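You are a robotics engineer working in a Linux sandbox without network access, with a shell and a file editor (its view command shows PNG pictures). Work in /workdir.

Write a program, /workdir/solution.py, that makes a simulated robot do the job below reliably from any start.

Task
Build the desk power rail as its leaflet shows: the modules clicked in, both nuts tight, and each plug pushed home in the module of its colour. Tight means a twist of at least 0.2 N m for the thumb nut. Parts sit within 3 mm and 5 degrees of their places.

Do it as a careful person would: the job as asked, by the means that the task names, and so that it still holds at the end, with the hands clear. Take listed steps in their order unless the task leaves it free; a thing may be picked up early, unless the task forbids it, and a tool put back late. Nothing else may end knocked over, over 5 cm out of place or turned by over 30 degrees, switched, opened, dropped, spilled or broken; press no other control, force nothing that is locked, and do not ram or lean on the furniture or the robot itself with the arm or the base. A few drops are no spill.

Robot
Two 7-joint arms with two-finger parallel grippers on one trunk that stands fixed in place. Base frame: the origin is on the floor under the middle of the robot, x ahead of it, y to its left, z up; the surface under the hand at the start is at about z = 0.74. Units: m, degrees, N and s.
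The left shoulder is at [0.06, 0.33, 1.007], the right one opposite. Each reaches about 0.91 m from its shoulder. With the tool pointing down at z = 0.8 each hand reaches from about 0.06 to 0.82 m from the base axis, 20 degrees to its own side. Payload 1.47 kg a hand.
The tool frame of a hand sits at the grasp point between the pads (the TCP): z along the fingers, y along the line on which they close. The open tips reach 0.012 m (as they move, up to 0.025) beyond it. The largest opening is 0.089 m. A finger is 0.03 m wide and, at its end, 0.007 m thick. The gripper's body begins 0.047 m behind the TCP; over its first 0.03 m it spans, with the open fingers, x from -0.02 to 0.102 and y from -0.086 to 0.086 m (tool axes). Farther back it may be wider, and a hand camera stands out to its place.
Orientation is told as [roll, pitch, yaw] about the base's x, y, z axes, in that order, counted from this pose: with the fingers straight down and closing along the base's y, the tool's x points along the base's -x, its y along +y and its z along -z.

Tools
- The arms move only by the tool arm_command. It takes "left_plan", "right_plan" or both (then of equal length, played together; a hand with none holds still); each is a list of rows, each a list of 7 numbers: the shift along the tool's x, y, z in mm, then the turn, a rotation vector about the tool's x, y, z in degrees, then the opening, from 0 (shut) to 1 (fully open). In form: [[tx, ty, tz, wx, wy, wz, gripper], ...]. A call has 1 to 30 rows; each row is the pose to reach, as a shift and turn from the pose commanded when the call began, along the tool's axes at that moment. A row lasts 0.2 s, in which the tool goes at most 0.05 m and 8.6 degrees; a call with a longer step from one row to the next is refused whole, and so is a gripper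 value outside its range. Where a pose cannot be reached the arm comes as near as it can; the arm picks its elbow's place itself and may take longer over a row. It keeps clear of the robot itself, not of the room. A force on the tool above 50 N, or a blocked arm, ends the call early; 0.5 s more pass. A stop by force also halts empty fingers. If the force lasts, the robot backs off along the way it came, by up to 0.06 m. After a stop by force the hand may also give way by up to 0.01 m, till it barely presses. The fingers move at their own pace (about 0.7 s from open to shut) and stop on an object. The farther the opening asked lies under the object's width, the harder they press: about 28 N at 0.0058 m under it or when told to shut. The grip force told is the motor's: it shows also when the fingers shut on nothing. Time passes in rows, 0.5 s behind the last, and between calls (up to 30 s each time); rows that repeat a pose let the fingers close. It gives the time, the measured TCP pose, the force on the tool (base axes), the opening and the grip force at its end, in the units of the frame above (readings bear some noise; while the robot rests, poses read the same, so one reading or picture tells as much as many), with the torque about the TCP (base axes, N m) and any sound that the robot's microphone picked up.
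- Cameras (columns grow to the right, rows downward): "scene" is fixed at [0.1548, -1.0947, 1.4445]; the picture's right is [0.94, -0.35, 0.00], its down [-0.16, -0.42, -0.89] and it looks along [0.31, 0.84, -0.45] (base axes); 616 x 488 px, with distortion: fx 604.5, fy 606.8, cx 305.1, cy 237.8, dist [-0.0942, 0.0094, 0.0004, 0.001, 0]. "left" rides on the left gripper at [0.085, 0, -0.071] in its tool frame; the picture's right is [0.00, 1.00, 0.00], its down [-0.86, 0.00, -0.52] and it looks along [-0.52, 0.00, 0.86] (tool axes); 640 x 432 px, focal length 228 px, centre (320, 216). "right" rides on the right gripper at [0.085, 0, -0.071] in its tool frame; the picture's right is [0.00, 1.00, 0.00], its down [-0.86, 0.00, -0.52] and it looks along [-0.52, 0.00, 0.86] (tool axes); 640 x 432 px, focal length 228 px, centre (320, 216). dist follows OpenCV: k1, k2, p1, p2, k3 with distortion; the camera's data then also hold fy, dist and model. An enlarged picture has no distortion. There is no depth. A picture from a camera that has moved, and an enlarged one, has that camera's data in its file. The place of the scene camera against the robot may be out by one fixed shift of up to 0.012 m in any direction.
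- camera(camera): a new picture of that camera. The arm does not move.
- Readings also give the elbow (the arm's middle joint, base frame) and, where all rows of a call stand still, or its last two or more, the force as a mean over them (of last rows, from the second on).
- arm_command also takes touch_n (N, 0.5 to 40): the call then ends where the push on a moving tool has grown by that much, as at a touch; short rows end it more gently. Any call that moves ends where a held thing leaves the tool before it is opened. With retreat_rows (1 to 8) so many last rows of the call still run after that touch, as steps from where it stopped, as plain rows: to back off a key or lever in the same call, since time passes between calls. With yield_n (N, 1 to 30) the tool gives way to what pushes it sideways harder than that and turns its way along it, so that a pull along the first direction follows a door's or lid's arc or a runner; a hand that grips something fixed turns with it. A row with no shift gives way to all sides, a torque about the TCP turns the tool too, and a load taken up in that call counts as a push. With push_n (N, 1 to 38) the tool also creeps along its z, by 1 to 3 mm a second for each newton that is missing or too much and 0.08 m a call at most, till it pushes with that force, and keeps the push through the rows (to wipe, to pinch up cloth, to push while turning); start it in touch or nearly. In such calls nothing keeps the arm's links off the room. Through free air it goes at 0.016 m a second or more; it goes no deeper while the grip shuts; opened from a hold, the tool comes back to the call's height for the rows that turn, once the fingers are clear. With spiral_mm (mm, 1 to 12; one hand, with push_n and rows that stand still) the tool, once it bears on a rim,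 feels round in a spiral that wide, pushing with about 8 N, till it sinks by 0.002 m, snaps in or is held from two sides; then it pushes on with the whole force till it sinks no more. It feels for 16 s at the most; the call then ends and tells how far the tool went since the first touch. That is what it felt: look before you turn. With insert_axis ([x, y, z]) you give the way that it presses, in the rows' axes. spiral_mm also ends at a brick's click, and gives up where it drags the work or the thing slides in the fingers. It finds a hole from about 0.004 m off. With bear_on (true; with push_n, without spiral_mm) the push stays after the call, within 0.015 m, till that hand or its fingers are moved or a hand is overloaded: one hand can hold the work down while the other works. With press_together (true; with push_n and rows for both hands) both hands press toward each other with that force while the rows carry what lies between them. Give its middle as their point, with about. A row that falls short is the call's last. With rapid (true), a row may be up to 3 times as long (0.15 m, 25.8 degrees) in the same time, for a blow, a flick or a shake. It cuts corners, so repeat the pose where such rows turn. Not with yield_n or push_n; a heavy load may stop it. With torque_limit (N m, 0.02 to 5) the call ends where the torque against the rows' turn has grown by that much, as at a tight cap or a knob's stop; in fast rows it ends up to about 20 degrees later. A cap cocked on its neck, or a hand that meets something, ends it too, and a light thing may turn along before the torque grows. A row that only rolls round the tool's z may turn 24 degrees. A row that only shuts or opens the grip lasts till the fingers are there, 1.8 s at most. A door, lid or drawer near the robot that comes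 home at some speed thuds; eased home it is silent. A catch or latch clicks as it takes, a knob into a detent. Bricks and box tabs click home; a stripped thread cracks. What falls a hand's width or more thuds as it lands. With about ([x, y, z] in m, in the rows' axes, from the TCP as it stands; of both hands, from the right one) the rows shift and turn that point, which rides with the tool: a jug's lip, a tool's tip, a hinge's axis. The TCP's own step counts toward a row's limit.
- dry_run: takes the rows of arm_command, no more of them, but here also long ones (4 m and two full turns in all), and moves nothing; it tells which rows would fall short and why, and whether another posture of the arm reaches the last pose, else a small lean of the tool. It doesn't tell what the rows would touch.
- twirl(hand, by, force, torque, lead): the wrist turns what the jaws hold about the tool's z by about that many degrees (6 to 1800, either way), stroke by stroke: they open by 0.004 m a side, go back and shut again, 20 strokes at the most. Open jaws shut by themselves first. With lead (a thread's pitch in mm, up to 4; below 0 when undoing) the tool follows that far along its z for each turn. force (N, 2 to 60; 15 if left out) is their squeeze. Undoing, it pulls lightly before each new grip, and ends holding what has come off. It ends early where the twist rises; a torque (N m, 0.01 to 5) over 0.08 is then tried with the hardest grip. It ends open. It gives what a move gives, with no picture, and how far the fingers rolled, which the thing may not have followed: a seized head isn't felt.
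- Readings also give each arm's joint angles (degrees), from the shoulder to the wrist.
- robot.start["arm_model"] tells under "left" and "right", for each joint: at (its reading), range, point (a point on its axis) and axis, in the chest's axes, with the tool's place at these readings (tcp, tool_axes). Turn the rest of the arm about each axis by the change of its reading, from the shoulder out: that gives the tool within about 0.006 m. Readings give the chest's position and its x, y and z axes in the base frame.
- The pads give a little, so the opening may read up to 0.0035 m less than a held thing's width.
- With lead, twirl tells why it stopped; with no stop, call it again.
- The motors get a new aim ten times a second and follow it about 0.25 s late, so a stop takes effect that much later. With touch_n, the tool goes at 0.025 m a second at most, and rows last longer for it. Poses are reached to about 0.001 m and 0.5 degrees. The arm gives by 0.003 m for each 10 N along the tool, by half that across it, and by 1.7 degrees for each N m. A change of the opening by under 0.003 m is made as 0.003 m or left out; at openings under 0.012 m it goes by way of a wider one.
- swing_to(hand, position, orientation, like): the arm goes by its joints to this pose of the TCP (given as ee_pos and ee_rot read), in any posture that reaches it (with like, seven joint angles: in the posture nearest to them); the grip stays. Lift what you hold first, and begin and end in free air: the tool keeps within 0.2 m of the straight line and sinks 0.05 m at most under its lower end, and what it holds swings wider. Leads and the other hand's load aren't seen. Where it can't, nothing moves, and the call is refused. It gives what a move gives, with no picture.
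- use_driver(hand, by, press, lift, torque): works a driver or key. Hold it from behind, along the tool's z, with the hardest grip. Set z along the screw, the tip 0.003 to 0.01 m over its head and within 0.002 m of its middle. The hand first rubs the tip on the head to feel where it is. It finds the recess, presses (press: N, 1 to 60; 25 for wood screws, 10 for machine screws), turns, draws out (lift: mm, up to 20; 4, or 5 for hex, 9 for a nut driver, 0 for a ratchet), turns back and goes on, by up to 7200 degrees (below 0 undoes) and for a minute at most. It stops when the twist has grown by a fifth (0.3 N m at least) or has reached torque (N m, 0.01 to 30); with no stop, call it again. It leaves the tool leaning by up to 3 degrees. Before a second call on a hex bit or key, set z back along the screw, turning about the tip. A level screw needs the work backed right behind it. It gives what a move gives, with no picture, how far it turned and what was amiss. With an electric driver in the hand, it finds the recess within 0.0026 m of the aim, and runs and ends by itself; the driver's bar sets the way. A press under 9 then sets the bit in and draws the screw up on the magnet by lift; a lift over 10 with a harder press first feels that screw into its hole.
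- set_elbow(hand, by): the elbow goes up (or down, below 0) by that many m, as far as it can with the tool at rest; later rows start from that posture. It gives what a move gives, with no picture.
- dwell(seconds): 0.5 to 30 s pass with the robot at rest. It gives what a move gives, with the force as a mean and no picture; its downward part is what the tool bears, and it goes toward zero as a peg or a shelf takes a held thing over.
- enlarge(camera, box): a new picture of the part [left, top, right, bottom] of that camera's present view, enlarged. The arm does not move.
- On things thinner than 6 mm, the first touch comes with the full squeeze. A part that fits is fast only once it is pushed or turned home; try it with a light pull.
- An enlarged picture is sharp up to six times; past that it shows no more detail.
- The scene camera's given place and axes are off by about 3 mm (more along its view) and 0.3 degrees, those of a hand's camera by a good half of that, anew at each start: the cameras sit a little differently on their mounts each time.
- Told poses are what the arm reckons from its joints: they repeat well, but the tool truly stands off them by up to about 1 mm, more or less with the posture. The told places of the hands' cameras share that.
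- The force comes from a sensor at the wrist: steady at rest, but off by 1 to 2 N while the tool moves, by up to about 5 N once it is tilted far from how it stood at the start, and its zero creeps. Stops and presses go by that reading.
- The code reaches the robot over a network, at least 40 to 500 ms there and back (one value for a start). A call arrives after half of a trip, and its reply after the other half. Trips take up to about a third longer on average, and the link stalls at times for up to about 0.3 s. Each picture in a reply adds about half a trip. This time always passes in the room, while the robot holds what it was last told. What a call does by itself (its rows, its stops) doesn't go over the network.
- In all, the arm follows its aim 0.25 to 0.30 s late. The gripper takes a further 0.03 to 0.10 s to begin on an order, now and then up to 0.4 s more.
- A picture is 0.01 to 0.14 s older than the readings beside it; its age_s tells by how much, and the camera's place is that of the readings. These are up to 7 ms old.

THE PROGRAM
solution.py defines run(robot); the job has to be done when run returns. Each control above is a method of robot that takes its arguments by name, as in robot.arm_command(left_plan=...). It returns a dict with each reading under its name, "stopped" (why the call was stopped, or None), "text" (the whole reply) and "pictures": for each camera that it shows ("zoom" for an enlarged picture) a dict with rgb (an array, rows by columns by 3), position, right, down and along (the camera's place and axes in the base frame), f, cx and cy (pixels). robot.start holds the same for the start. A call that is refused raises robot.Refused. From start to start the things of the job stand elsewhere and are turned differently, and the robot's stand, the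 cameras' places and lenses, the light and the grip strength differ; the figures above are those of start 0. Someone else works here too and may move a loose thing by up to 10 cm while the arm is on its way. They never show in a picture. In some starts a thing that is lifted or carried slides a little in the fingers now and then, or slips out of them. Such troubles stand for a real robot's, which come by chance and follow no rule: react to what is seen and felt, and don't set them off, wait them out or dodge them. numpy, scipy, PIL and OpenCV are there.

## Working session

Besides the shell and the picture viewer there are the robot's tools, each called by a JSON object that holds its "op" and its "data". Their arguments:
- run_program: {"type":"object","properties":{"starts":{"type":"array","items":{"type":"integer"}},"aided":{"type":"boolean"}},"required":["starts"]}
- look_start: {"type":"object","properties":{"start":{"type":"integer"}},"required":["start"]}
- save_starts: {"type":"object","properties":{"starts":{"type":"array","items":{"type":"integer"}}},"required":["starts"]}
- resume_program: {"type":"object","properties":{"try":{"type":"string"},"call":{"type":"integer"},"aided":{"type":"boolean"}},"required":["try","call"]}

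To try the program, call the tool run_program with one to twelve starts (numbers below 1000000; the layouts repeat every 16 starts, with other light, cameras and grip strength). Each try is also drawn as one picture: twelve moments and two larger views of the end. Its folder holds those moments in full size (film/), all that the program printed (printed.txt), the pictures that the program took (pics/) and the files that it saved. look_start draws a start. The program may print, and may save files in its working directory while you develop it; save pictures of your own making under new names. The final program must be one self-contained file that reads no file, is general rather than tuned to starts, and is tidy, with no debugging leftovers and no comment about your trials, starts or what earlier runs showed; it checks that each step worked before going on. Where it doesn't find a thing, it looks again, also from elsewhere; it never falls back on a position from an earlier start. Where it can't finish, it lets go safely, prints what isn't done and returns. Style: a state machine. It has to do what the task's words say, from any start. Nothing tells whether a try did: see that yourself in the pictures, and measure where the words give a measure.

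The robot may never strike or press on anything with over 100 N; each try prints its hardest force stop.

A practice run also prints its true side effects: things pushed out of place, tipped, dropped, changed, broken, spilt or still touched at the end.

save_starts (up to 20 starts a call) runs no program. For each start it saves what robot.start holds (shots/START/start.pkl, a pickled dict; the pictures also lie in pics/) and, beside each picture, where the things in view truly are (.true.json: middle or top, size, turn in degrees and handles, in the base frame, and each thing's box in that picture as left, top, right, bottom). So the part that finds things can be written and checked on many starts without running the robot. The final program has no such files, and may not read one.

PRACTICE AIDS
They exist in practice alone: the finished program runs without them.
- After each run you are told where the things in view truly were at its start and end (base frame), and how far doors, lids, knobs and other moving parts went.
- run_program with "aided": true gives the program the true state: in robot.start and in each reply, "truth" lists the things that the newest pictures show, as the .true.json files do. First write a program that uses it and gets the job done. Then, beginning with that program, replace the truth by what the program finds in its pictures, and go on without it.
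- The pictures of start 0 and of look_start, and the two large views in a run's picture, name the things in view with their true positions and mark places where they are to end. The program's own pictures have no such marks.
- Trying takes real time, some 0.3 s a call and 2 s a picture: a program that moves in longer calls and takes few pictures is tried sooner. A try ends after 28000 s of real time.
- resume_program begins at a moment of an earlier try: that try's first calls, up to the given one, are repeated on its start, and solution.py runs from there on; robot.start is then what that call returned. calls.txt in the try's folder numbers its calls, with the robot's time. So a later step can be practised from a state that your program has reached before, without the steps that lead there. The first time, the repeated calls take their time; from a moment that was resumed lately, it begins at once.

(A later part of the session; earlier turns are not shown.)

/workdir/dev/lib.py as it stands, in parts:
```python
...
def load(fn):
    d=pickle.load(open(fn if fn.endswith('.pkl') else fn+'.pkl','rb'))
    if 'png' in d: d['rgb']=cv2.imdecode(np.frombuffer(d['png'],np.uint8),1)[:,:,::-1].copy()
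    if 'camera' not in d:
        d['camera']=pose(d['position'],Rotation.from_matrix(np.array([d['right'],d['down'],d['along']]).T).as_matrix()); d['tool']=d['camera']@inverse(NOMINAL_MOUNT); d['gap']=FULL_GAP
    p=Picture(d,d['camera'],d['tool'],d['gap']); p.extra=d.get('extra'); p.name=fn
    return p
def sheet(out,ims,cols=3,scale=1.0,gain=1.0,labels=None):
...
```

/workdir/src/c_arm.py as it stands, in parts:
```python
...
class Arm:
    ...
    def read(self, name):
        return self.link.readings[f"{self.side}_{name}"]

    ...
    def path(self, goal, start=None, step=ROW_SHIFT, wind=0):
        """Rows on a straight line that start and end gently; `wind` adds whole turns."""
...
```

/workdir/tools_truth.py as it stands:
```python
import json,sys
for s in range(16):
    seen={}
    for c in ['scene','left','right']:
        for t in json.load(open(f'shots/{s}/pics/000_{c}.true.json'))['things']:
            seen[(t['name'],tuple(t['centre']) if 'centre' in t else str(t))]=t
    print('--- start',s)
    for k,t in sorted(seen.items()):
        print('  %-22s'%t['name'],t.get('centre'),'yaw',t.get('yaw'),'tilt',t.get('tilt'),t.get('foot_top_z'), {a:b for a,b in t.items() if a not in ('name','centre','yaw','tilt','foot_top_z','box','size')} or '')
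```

View /workdir/start0/pics/000_scene.png

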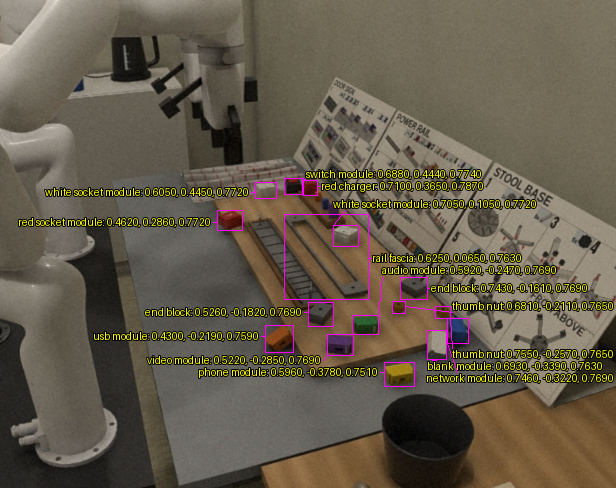

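```bash
cd /workdir; python3 tools_truth.py | sed -n '151,280p' | cut -c1-90; cat runs/009_start0/log.txt | cut -c1-260 | head -90
```

```text
  video module           [0.51, -0.25, 0.772] yaw -90.0 tilt 0 [0.758, 0.786] 
  white socket module    [0.458, 0.305, 0.772] yaw 13.0 tilt 0 [0.758, 0.786] 
  white socket module    [0.7, 0.495, 0.772] yaw 5.0 tilt 0 [0.758, 0.786] 
--- start 9
  audio module           [0.428, -0.365, 0.754] yaw -178.0 tilt 0 [0.74, 0.768] 
  blank module           [0.596, -0.3, 0.769] yaw 92.0 tilt 90 [0.758, 0.78] 
  end block              [0.699, -0.176, 0.769] yaw -118.0 tilt 0 [0.758, 0.78] 
  end block              [0.703, -0.028, 0.769] yaw -152.0 tilt 0 [0.758, 0.78] 
  network module         [0.68, -0.399, 0.769] yaw -122.0 tilt 90 [0.758, 0.78] 
  phone module           [0.53, -0.325, 0.769] yaw -50.0 tilt 90 [0.758, 0.78] 
  rail fascia            [0.625, -0.035, 0.763] yaw -90.0 tilt 0 [0.758, 0.769] 
  red charger            [0.71, 0.265, 0.787] yaw -90.0 tilt 0 [0.762, 0.812] 
  red socket module      [0.5, 0.275, 0.772] yaw 173.0 tilt 0 [0.758, 0.786] 
  switch module          [0.6, 0.23, 0.774] yaw -90.0 tilt 0 [0.758, 0.79] 
  thumb nut              [0.737, -0.36, 0.765] yaw 81.0 tilt 0 [0.758, 0.773] 
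  thumb nut              [0.755, -0.293, 0.765] yaw 114.0 tilt 0 [0.758, 0.773] 
  usb module             [0.451, -0.435, 0.763] yaw -103.0 tilt 90 [0.74, 0.787] 
  video module           [0.655, -0.336, 0.769] yaw 30.0 tilt 90 [0.758, 0.78] 
  white socket module    [0.431, 0.355, 0.762] yaw 79.0 tilt 27 [0.739, 0.784] 
  white socket module    [0.689, 0.331, 0.772] yaw 57.0 tilt 0 [0.758, 0.786] 
--- start 10
  audio module           [0.512, -0.307, 0.769] yaw -165.0 tilt 90 [0.758, 0.78] 
  blank module           [0.656, -0.35, 0.769] yaw 126.0 tilt 90 [0.758, 0.78] 
  end block              [0.598, -0.226, 0.769] yaw -99.0 tilt 0 [0.758, 0.78] 
  end block              [0.766, -0.07, 0.769] yaw 73.0 tilt 0 [0.758, 0.78] 
  network module         [0.579, -0.364, 0.769] yaw -95.0 tilt 90 [0.758, 0.78] 
  phone module           [0.751, -0.427, 0.751] yaw -97.0 tilt 90 [0.74, 0.762] 
  rail fascia            [0.675, 0.015, 0.763] yaw -90.0 tilt 0 [0.758, 0.769] 
  red charger            [0.76, 0.315, 0.787] yaw -90.0 tilt 0 [0.762, 0.812] 
  red socket module      [0.51, 0.24, 0.772] yaw 114.0 tilt 0 [0.758, 0.786] 
  switch module          [0.763, 0.074, 0.774] yaw 136.0 tilt 0 [0.758, 0.79] 
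  thumb nut              [0.666, -0.281, 0.765] yaw 51.0 tilt 0 [0.758, 0.773] 
  thumb nut              [0.808, -0.262, 0.765] yaw 38.0 tilt 0 [0.758, 0.773] 
  usb module             [0.468, -0.357, 0.751] yaw -156.0 tilt 90 [0.74, 0.762] 
  video module           [0.585, -0.283, 0.769] yaw 106.0 tilt 90 [0.758, 0.78] 
  white socket module    [0.484, 0.322, 0.763] yaw 79.0 tilt 35 [0.739, 0.788] 
  white socket module    [0.747, 0.401, 0.772] yaw 50.0 tilt 0 [0.758, 0.786] 
--- start 11
  audio module           [0.692, -0.356, 0.754] yaw -108.0 tilt 180 [0.74, 0.768] 
  blank module           [0.689, -0.212, 0.769] yaw 125.0 tilt 90 [0.758, 0.78] 
  end block              [0.705, -0.145, 0.769] yaw -90.0 tilt 0 [0.758, 0.78] 
  end block              [0.751, -0.09, 0.769] yaw -166.0 tilt 0 [0.758, 0.78] 
  network module         [0.408, -0.277, 0.754] yaw -152.0 tilt 180 [0.74, 0.768] 
  phone module           [0.589, -0.311, 0.769] yaw -128.0 tilt 90 [0.758, 0.78] 
  rail fascia            [0.625, 0.065, 0.763] yaw -90.0 tilt 0 [0.758, 0.769] 
  red charger            [0.71, 0.365, 0.787] yaw -90.0 tilt 0 [0.762, 0.812] 
  red socket module      [0.707, 0.136, 0.772] yaw 54.0 tilt 0 [0.758, 0.786] 
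  switch module          [0.625, 0.302, 0.774] yaw -1.0 tilt 0 [0.758, 0.79] 
  thumb nut              [0.465, -0.192, 0.765] yaw -164.0 tilt 0 [0.758, 0.773] 
  thumb nut              [0.738, -0.272, 0.765] yaw -35.0 tilt 0 [0.758, 0.773] 
  usb module             [0.535, -0.227, 0.769] yaw -41.0 tilt 90 [0.758, 0.78] 
  video module           [0.674, -0.262, 0.769] yaw -104.0 tilt 90 [0.758, 0.78] 
  white socket module    [0.469, 0.425, 0.772] yaw 38.0 tilt 0 [0.758, 0.786] 
  white socket module    [0.617, 0.486, 0.763] yaw -98.0 tilt 86 [0.74, 0.787] 
--- start 12
  audio module           [0.652, -0.245, 0.769] yaw 17.0 tilt 90 [0.758, 0.78] 
  blank module           [0.474, -0.408, 0.754] yaw -106.0 tilt 180 [0.74, 0.768] 
  end block              [0.727, -0.116, 0.769] yaw 44.0 tilt 0 [0.758, 0.78] 
  end block              [0.75, 0.006, 0.769] yaw -89.0 tilt 0 [0.758, 0.78] 
  network module         [0.475, -0.244, 0.769] yaw -168.0 tilt 90 [0.758, 0.78] 
  phone module           [0.639, -0.371, 0.769] yaw -91.0 tilt 90 [0.758, 0.78] 
  rail fascia            [0.625, 0.015, 0.763] yaw -90.0 tilt 0 [0.758, 0.769] 
  red charger            [0.71, 0.315, 0.787] yaw -90.0 tilt 0 [0.762, 0.812] 
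  red socket module      [0.685, 0.382, 0.772] yaw -22.0 tilt 0 [0.758, 0.786] 
  switch module          [0.437, 0.308, 0.767] yaw 120.0 tilt 26 [0.739, 0.795] 
  thumb nut              [0.589, -0.25, 0.765] yaw -100.0 tilt 0 [0.758, 0.773] 
  thumb nut              [0.769, -0.385, 0.752] yaw -12.0 tilt 64 [0.733, 0.771] 
  usb module             [0.767, -0.32, 0.769] yaw -2.0 tilt 90 [0.758, 0.78] 
  video module           [0.563, -0.344, 0.769] yaw -139.0 tilt 90 [0.758, 0.78] 
  white socket module    [0.54, 0.275, 0.772] yaw 12.0 tilt 0 [0.758, 0.786] 
  white socket module    [0.578, 0.361, 0.772] yaw -107.0 tilt 0 [0.758, 0.786] 
--- start 13
  audio module           [0.64, -0.32, 0.769] yaw 125.0 tilt 90 [0.758, 0.78] 
  blank module           [0.757, -0.37, 0.769] yaw -16.0 tilt 90 [0.758, 0.78] 
  end block              [0.712, -0.03, 0.769] yaw -153.0 tilt 0 [0.758, 0.78] 
  end block              [0.732, -0.109, 0.769] yaw -8.0 tilt 0 [0.758, 0.78] 
  network module         [0.461, -0.315, 0.769] yaw 160.0 tilt 90 [0.758, 0.78] 
  phone module           [0.586, -0.408, 0.769] yaw -69.0 tilt 90 [0.758, 0.78] 
  rail fascia            [0.625, -0.035, 0.763] yaw -90.0 tilt 0 [0.758, 0.769] 
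  red charger            [0.71, 0.265, 0.787] yaw -90.0 tilt 0 [0.762, 0.812] 
  red socket module      [0.456, 0.145, 0.772] yaw -9.0 tilt 0 [0.758, 0.786] 
  switch module          [0.433, 0.272, 0.765] yaw 170.0 tilt 34 [0.739, 0.791] 
  thumb nut              [0.662, -0.418, 0.765] yaw -66.0 tilt 0 [0.758, 0.773] 
  thumb nut              [0.757, -0.195, 0.765] yaw -11.0 tilt 0 [0.758, 0.773] 
  usb module             [0.738, -0.444, 0.761] yaw -86.0 tilt 102 [0.739, 0.783] 
  video module           [0.51, -0.447, 0.751] yaw 93.0 tilt 90 [0.74, 0.762] 
  white socket module    [0.578, 0.205, 0.772] yaw -87.0 tilt 0 [0.758, 0.786] 
  white socket module    [0.735, 0.348, 0.772] yaw 76.0 tilt 0 [0.758, 0.786] 
--- start 14
  audio module           [0.712, -0.407, 0.754] yaw -51.0 tilt 0 [0.74, 0.768] 
  blank module           [0.596, -0.373, 0.769] yaw -89.0 tilt 90 [0.758, 0.78] 
  end block              [0.693, -0.139, 0.769] yaw 151.0 tilt 0 [0.758, 0.78] 
  end block              [0.698, -0.039, 0.769] yaw -46.0 tilt 0 [0.758, 0.78] 
  network module         [0.671, -0.321, 0.769] yaw -180.0 tilt 90 [0.758, 0.78] 
  phone module           [0.758, -0.312, 0.769] yaw -15.0 tilt 90 [0.758, 0.78] 
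  rail fascia            [0.625, 0.015, 0.763] yaw -90.0 tilt 0 [0.758, 0.769] 
  red charger            [0.71, 0.315, 0.787] yaw -90.0 tilt 0 [0.762, 0.812] 
  red socket module      [0.441, 0.177, 0.766] yaw -29.0 tilt 31 [0.739, 0.794] 
  switch module          [0.389, 0.307, 0.756] yaw 79.0 tilt 180 [0.74, 0.772] 
  thumb nut              [0.563, -0.277, 0.765] yaw 149.0 tilt 0 [0.758, 0.773] 
  thumb nut              [0.684, -0.244, 0.765] yaw 54.0 tilt 0 [0.758, 0.773] 
  usb module             [0.62, -0.296, 0.769] yaw 132.0 tilt 90 [0.758, 0.78] 
  video module           [0.464, -0.405, 0.754] yaw -79.0 tilt 180 [0.74, 0.768] 
  white socket module    [0.469, 0.376, 0.772] yaw -55.0 tilt 0 [0.758, 0.786] 
  white socket module    [0.622, 0.351, 0.772] yaw 59.0 tilt 0 [0.758, 0.786] 
--- start 15
  audio module           [0.657, -0.225, 0.769] yaw 18.0 tilt 90 [0.758, 0.78] 
  blank module           [0.428, -0.242, 0.751] yaw -33.0 tilt 90 [0.74, 0.762] 
  end block              [0.741, -0.015, 0.769] yaw -158.0 tilt 0 [0.758, 0.78] 
  end block              [0.746, 0.053, 0.769] yaw 53.0 tilt 0 [0.758, 0.78] 
  network module         [0.53, -0.22, 0.769] yaw 143.0 tilt 90 [0.758, 0.78] 
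  phone module           [0.765, -0.307, 0.769] yaw -73.0 tilt 90 [0.758, 0.78] 
  rail fascia            [0.625, 0.065, 0.763] yaw -90.0 tilt 0 [0.758, 0.769] 
  red charger            [0.71, 0.365, 0.787] yaw -90.0 tilt 0 [0.762, 0.812] 
  red socket module      [0.691, 0.141, 0.772] yaw 98.0 tilt 0 [0.758, 0.786] 
  switch module          [0.613, 0.492, 0.764] yaw -89.0 tilt 84 [0.74, 0.788] 
  thumb nut              [0.585, -0.302, 0.765] yaw -130.0 tilt 0 [0.758, 0.773] 
  thumb nut              [0.667, -0.304, 0.765] yaw -51.0 tilt 0 [0.758, 0.773] 
  usb module             [0.6, -0.245, 0.772] yaw -90.0 tilt 0 [0.758, 0.786] 
  video module           [0.51, -0.3, 0.772] yaw -90.0 tilt 0 [0.758, 0.786] 
  white socket module    [0.474, 0.431, 0.772] yaw 161.0 tilt 0 [0.758, 0.786] 
  white socket module    [0.515, 0.347, 0.772] yaw -92.0 tilt 0 [0.758, 0.786] 
down t16 [687.6 444.  804.2] [-0.1, 0.3, 78.2] F [0.0, 0.3, 0.1] M [-0.03, 0.01, 0.01] gap 56.8 0.0 None []
grip t18 [687.6 444.  804.7] [-0.2, 0.3, 78.2] F [0.1, 0.1, 0.3] M [-0.01, 0.0, 0.01] gap 39.2 27.2 None []
lifted t20 [687.6 444.9 903.3] [-0.1, 0.1, 78.3] F [-0.1, 0.1, 0.2] M [-0.02, -0.01, 0.0] gap 31.2 0.0 stopped in row 8 (left hand): the held thing left the tool; the commanded pose is now the measured one ['stopped in row 8 (left hand): the held thing left th
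touch (seat 809.4) t31 [530.2 203.4 805.5] [0.0, 0.1, -90.1] F [0.0, 0.0, 0.3] M [0.0, 0.0, 0.0] gap 31.2 0.0 None []
push 6 t32 [529.8 202.8 795. ] [0.1, 0.0, -90.1] F [-1.2, 0.0, 2.6] M [-0.04, -0.02, 0.01] gap 31.2 0.0 None []
push 12 t35 [532.6 203.1 790.8] [-0.2, -0.3, -90.0] F [-0.5, 1.4, 11.1] M [0.0, 0.27, -0.02] gap 31.2 0.0 None []
push 20 t36 [532.9 203.1 790.6] [-0.5, -0.3, -90.0] F [-2.5, 1.9, 18.5] M [0.05, 0.52, -0.03] gap 31.6 1.0 None []
push 30 t39 [538.1 202.9 788.6] [1.3, -0.1, -89.8] F [4.9, 0.8, 17.6] M [0.0, -0.36, -0.05] gap 28.8 3.2 None []
pull t39 [537.9 203.  788.2] [1.6, -0.3, -89.8] F [-2.3, 0.4, 2.0] M [0.0, -0.01, -0.04] gap 32.1 0.1 stopped in row 1 (left hand): the force on the tool changed by as much as was asked; the commanded pose now lies on the row's line, as far along as the tool g
open t40 [540.2 202.8 788.8] [1.7, -0.3, -89.8] F [2.0, -0.1, 0.0] M [0.04, -0.03, -0.01] gap 55.6 0.0 None []
   truth [([0.681, 0.449, 0.774], 79.0, 0)]
down t51 [462.5 286.3 804.4] [0.1, -0.1, -161.0] F [-0.1, -0.2, 0.2] M [0.02, -0.02, 0.01] gap 56.0 0.0 None []
grip t53 [462.8 286.2 804.7] [0.1, -0.1, -161.1] F [0.1, -0.3, 0.2] M [0.04, -0.01, 0.0] gap 39.2 27.9 None []
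lifted t55 [462.5 286.3 904.7] [0.1, -0.1, -161.1] F [-0.1, 0.2, -0.7] M [-0.03, -0.03, 0.0] gap 39.2 28.0 None []
touch (seat 809.4) t62 [530.9  65.1 818.7] [0.2, 0.0, -89.8] F [0.0, 0.2, -0.2] M [-0.02, -0.02, 0.0] gap 39.2 27.8 stopped in row 3 (left hand): the force on the tool changed by as much as was asked; the commanded pose now lies on the row's line, as far along
push 6 t64 [529.6  65.2 812.2] [-0.3, -0.2, -90.0] F [-4.4, 0.4, 3.2] M [-0.04, 0.12, -0.03] gap 39.2 27.1 None []
push 12 t66 [529.7  65.1 812.2] [-0.3, 0.0, -90.0] F [-8.2, 3.8, 12.3] M [0.11, 0.27, -0.06] gap 39.2 27.6 None []
push 20 t67 [530.2  65.3 810. ] [-0.3, -0.1, -90.0] F [-12.0, 5.6, 20.1] M [0.12, 0.34, -0.08] gap 38.8 27.7 None ['heard: snap']
push 30 t69 [530.4  65.5 809.8] [-0.4, -0.4, -90.0] F [-16.3, 8.2, 29.1] M [0.05, 0.5, -0.08] gap 38.8 27.8 None []
pull t70 [530.5  65.5 809.8] [-0.4, -0.4, -90.0] F [-13.1, 6.4, 21.9] M [-0.02, 0.38, -0.08] gap 38.8 27.8 None []
open t72 [530.3  65.5 809.8] [-0.4, -0.4, -90.0] F [-0.3, 0.1, 0.1] M [-0.01, -0.05, 0.0] gap 55.6 0.1 None []
   truth [([0.531, 0.064, 0.778], -90.0, 1)]
down t88 [ 526.7 -181.5  795.4] [-0.1, 0.1, -47.9] F [0.1, 0.0, 0.4] M [0.01, 0.01, 0.01] gap 58.8 0.0 None []
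grip t90 [ 526.7 -181.6  795.3] [-0.1, 0.1, -47.9] F [0.0, 0.1, 0.4] M [0.0, -0.01, 0.01] gap 44.8 27.1 None []
lifted t92 [ 526.3 -181.7  895.7] [-0.1, 0.1, -48.0] F [0.2, 0.0, -0.3] M [0.01, 0.04, 0.0] gap 44.8 27.8 None []
block touch (seat 799.3) t104 [ 530.5 -115.9  820. ] [-0.1, 0.1, 90.0] F [0.0, -0.3, 0.5] M [-0.01, 0.0, 0.01] gap 44.8 27.5 stopped in row 4 (right hand): the force on the tool changed by as much as was asked; the commanded pose now lies on the row's line, as
push t106 [ 530.9 -115.9  820. ] [-0.3, 0.1, 89.9] F [-2.7, -2.4, 9.1] M [-0.08, 0.09, 0.0] gap 44.8 28.0 None []
open t108 [ 530.7 -116.   819.9] [-0.1, 0.1, 90.0] F [0.1, 0.0, 0.1] M [0.01, 0.0, 0.01] gap 55.6 0.0 None []
   truth [([0.531, -0.115, 0.794], -90.0, 0), ([0.743, -0.161, 0.769], 17.0, 0)]
down t120 [ 742.6 -160.1  787.7] [-0.2, -0.4, -163.0] F [0.2, 0.2, 0.2] M [-0.02, 0.01, 0.02] gap 59.6 0.1 None []
grip t122 [ 742.7 -160.1  787.7] [-0.2, -0.4, -163.0] F [0.2, 0.1, 0.3] M [-0.03, 0.01, 0.01] gap 45.2 27.6 None []
lifted t124 [ 742.8 -160.9  888.3] [-0.2, -0.4, -163.0] F [0.3, 0.1, -0.3] M [0.0, 0.03, 0.01] gap 45.2 27.9 None []
block touch (seat 799.3) t131 [552.2 191.8 861.5] [-0.3, -0.2, 103.6] F [0.4, 0.0, -0.2] M [-0.01, 0.06, 0.0] gap 45.2 27.8 None ['right hand out of reach, approached as far as the arm can: row 4 (row 4: the arm is stretched; short by 0.019 m and 3.0 degrees)'
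push t133 [552.7 192.4 841.3] [-0.3, -0.2, 103.7] F [0.3, 0.1, -0.1] M [-0.01, 0.04, 0.02] gap 45.2 27.9 None []
open t134 [552.6 192.4 841.4] [-0.3, -0.2, 103.7] F [0.3, 0.0, 0.2] M [0.0, 0.05, 0.02] gap 55.2 0.1 None []
   truth [([0.531, -0.115, 0.794], -90.0, 0), ([0.569, 0.19, 0.779], -89.0, 36)]
down t144 [624.2  65.1 781.4] [0.1, -0.2, 89.7] F [0.3, 0.0, 0.4] M [0.0, 0.02, 0.02] gap 66.4 0.1 None []
grip t146 [624.3  64.9 781.5] [-0.1, -0.2, 89.7] F [0.2, -0.2, 0.4] M [0.0, 0.01, 0.01] gap 51.9 27.9 None []
lifted t148 [624.6  64.8 881.9] [-0.1, -0.2, 89.7] F [0.3, -0.1, -1.0] M [0.01, 0.04, 0.01] gap 51.9 27.9 None []
fascia touch (seat 801.2) t155 [530.   64.3 808.1] [0.1, 0.8, 89.7] F [2.8, 1.2, -1.7] M [-0.06, -0.01, 0.11] gap 51.9 27.5 stopped in row 4 (right hand): the force on the tool changed by as much as was asked; the commanded pose now lies on the row's line, as 
push t156 [530.3  65.8 803.2] [-0.2, 0.1, 89.8] F [-0.2, -1.5, 7.7] M [-0.03, 0.02, 0.13] gap 51.9 27.6 None []
open t158 [530.2  65.7 803.1] [-0.2, 0.1, 89.8] F [0.1, 0.1, 0.2] M [0.0, 0.01, 0.01] gap 62.4 0.1 None []
   truth [([0.53, 0.066, 0.785], -90.0, 2)]
down t170 [ 679.8 -211.3  782.2] [-0.1, -0.4, -179.9] F [0.1, 0.1, 0.3] M [-0.01, 0.01, 0.01] gap 39.6 0.0 None []
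grip t172 [ 679.5 -211.3  782. ] [-0.1, -0.4, -179.9] F [0.0, 0.3, 0.3] M [-0.01, 0.06, 0.0] gap 25.6 27.5 None []
lifted t174 [ 680.1 -211.8  881.9] [-0.1, -0.3, -179.9] F [0.2, 0.1, -0.7] M [-0.02, 0.02, 0.02] gap 25.6 28.0 None []
nut touch (seat 818.3) t181 [ 529.2 -116.7  818.1] [0.0, -0.3, -179.9] F [0.5, 0.0, 0.5] M [-0.03, 0.05, 0.01] gap 25.2 27.5 stopped in row 4 (right hand): the force on the tool changed by as much as was asked; the commanded pose now lies on the row's line, as
twirl t243 [ 529.7 -117.4  817.5] [0.1, -0.1, 9.3] F [0.1, 0.1, 0.0] M [-0.02, 0.01, -0.01] gap 37.9 0.1 None ['fingers rolled: 1070.0', 'strokes: 7']
   truth [([0.53, -0.117, 0.798], 45.0, 0), ([0.755, -0.257, 0.765], 51.0, 0)]
twirl t303 [ 529.3 -117.2  817.2] [-0.3, -0.1, 8.5] F [-0.1, 0.0, 0.2] M [0.0, -0.01, 0.0] gap 37.9 0.1 None ['fingers rolled: 900.0', 'strokes: 6']
   truth [([0.53, -0.117, 0.796], -135.0, 0), ([0.755, -0.257, 0.765], 51.0, 0)]
twirl t336 [ 529.4 -117.1  817.2] [0.3, 0.4, 162.5] F [0.1, 0.1, 0.3] M [0.0, 0.01, 0.01] gap 37.9 0.0 the twist at the wrist rose to the torque asked for ['fingers rolled: 183.0', 'strokes: 4', 'stopped: the twist at the wrist rose to the torque asked for']
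   truth [([0.53, -0.117, 0.795], 19.0, 0), ([0.755, -0.257, 0.765], 51.0, 0)]
open t338 [ 529.4 -117.1  817.2] [0.3, 0.4, 162.5] F [0.1, 0.1, 0.3] M [-0.01, 0.0, 0.01] gap 35.1 0.1 None []
down t353 [710.2 364.3 804.8] [-0.2, 0.4, -180.0] F [-0.3, 0.4, 0.1] M [-0.06, -0.06, 0.02] gap 38.4 0.1 None []
grip t355 [710.2 364.4 805.1] [-0.2, 0.4, -180.0] F [-0.5, 0.4, 0.1] M [-0.05, -0.1, 0.01] gap 23.9 27.5 None []
lifted t357 [709.3 363.8 904.8] [-0.2, 0.4, -180.0] F [-0.2, 0.3, -0.7] M [-0.02, -0.05, 0.0] gap 23.9 27.8 None []
plug touch (seat 829.9) t365 [530.2  63.5 830.1] [0.0, 0.4, 179.9] F [-1.0, -1.2, 1.4] M [-0.14, -0.02, 0.02] gap 23.9 27.0 stopped in row 4 (left hand): the force on the tool changed by as much as was asked; the commanded pose now lies on the row's line, as f
spiral t370 [530.5  63.1 821.6] [-0.8, 0.1, 179.9] F [0.1, -1.1, -0.2] M [-0.19, 0.01, 0.06] gap 23.9 27.6 stopped in row 3 (left hand): it sank and bears again, or is held from two sides; the commanded pose is now the measured one ['the left tool went since t
push t372 [531.1  63.3 816.9] [-0.5, 0.1, 179.9] F [-16.1, 8.3, 33.1] M [0.0, 0.33, 0.04] gap 23.9 27.7 None ['heard: snap']
open t374 [531.   63.5 817. ] [-0.5, 0.2, 179.9] F [-0.3, 0.2, 0.1] M [-0.04, -0.08, 0.01] gap 34.0 0.1 None []
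   truth [([0.531, 0.064, 0.8], -90.0, 0)]
grip plug t384 [711.4 303.6 803.1] [-0.2, 0.3, 180.0] F [-1.7, -0.2, 8.8] M [-0.17, 0.1, 0.01] gap 9.2 27.9 None []
pull plug t385 [710.4 303.9 805.5] [-0.4, 0.1, -180.0] F [0.7, 0.5, -0.8] M [-0.08, -0.1, 0.01] gap 9.2 28.0 stopped in row 4 (left hand): the force on the tool changed by as much as was asked; the commanded pose now lies on the row's line, as far along as the
[]
back t392 [709.9 305.4 813.4] [0.1, 0.1, 180.0] F [0.6, 0.3, 1.0] M [-0.13, -0.08, 0.02] gap 8.8 28.0 None []
open t393 [709.9 305.5 812.1] [0.1, 0.1, 180.0] F [-0.5, 0.6, -0.2] M [-0.09, -0.1, 0.01] gap 18.8 0.0 None []
grip plug t402 [709.4 250.3 816.2] [0.0, -0.1, 179.9] F [-0.2, -0.2, -0.4] M [-0.1, -0.06, 0.02] gap 14.0 28.0 None []
pull plug t403 [709.5 251.  836.6] [-0.1, -0.1, 179.9] F [-0.4, 0.6, -0.2] M [-0.09, -0.07, 0.0] gap 14.0 27.8 None []
[]
back t409 [710.2 250.3 828.4] [0.0, -0.1, 179.9] F [-0.7, 0.2, 0.5] M [-0.07, -0.09, 0.01] gap 14.0 27.8 stopped in row 4 (left hand): the force on the tool changed by as much as was asked; the commanded pose now lies on the row's line, as far along as the too
open t410 [709.6 250.7 828.5] [0.0, -0.1, 179.9] F [-0.4, 0.4, 0.0] M [-0.05, -0.09, 0.01] gap 23.9 0.1 None []
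grip plug t418 [709.2 195.3 827.9] [0.0, -0.1, 179.9] F [-0.3, 0.8, 0.0] M [-0.1, -0.04, 0.02] gap 12.5 27.8 None []
pull plug t420 [709.2 195.4 848.6] [-0.1, -0.1, 180.0] F [-0.5, 0.4, -0.6] M [-0.04, -0.09, 0.02] gap 12.0 28.0 None []
[]
back t426 [709.9 195.2 827.8] [0.0, -0.1, 179.9] F [-0.1, 0.4, 1.8] M [-0.04, -0.03, 0.02] gap 12.0 28.1 None []
open t427 [709.7 195.2 826.4] [-0.1, -0.1, 179.9] F [-0.1, 0.6, 0.0] M [-0.08, -0.05, 0.02] gap 22.0 0.1 None []
```

```bash
cd /workdir; cat > /tmp/v.py <<'E'
exec(open('/workdir/dev/lib.py').read())
d='/workdir/runs/007_start21/'
fs=sorted(glob.glob(d+'survey*'))+[d+'overview.pkl',d+'leaflet.pkl']
sheet('a',[load(f).rgb for f in fs],cols=3,labels=[os.path.basename(f) for f in fs])
d='/workdir/runs/009_start0/'
fs=[d+n for n in 'hand_1 above_red hand_2 above_fascia above_nut nut_2 above_plug plug_9 plug_12'.split()]
sheet('b',[load(f).rgb for f in fs],cols=3,labels=[os.path.basename(f) for f in fs])
E
python3 /tmp/v.py
```

```text
(no output)
```

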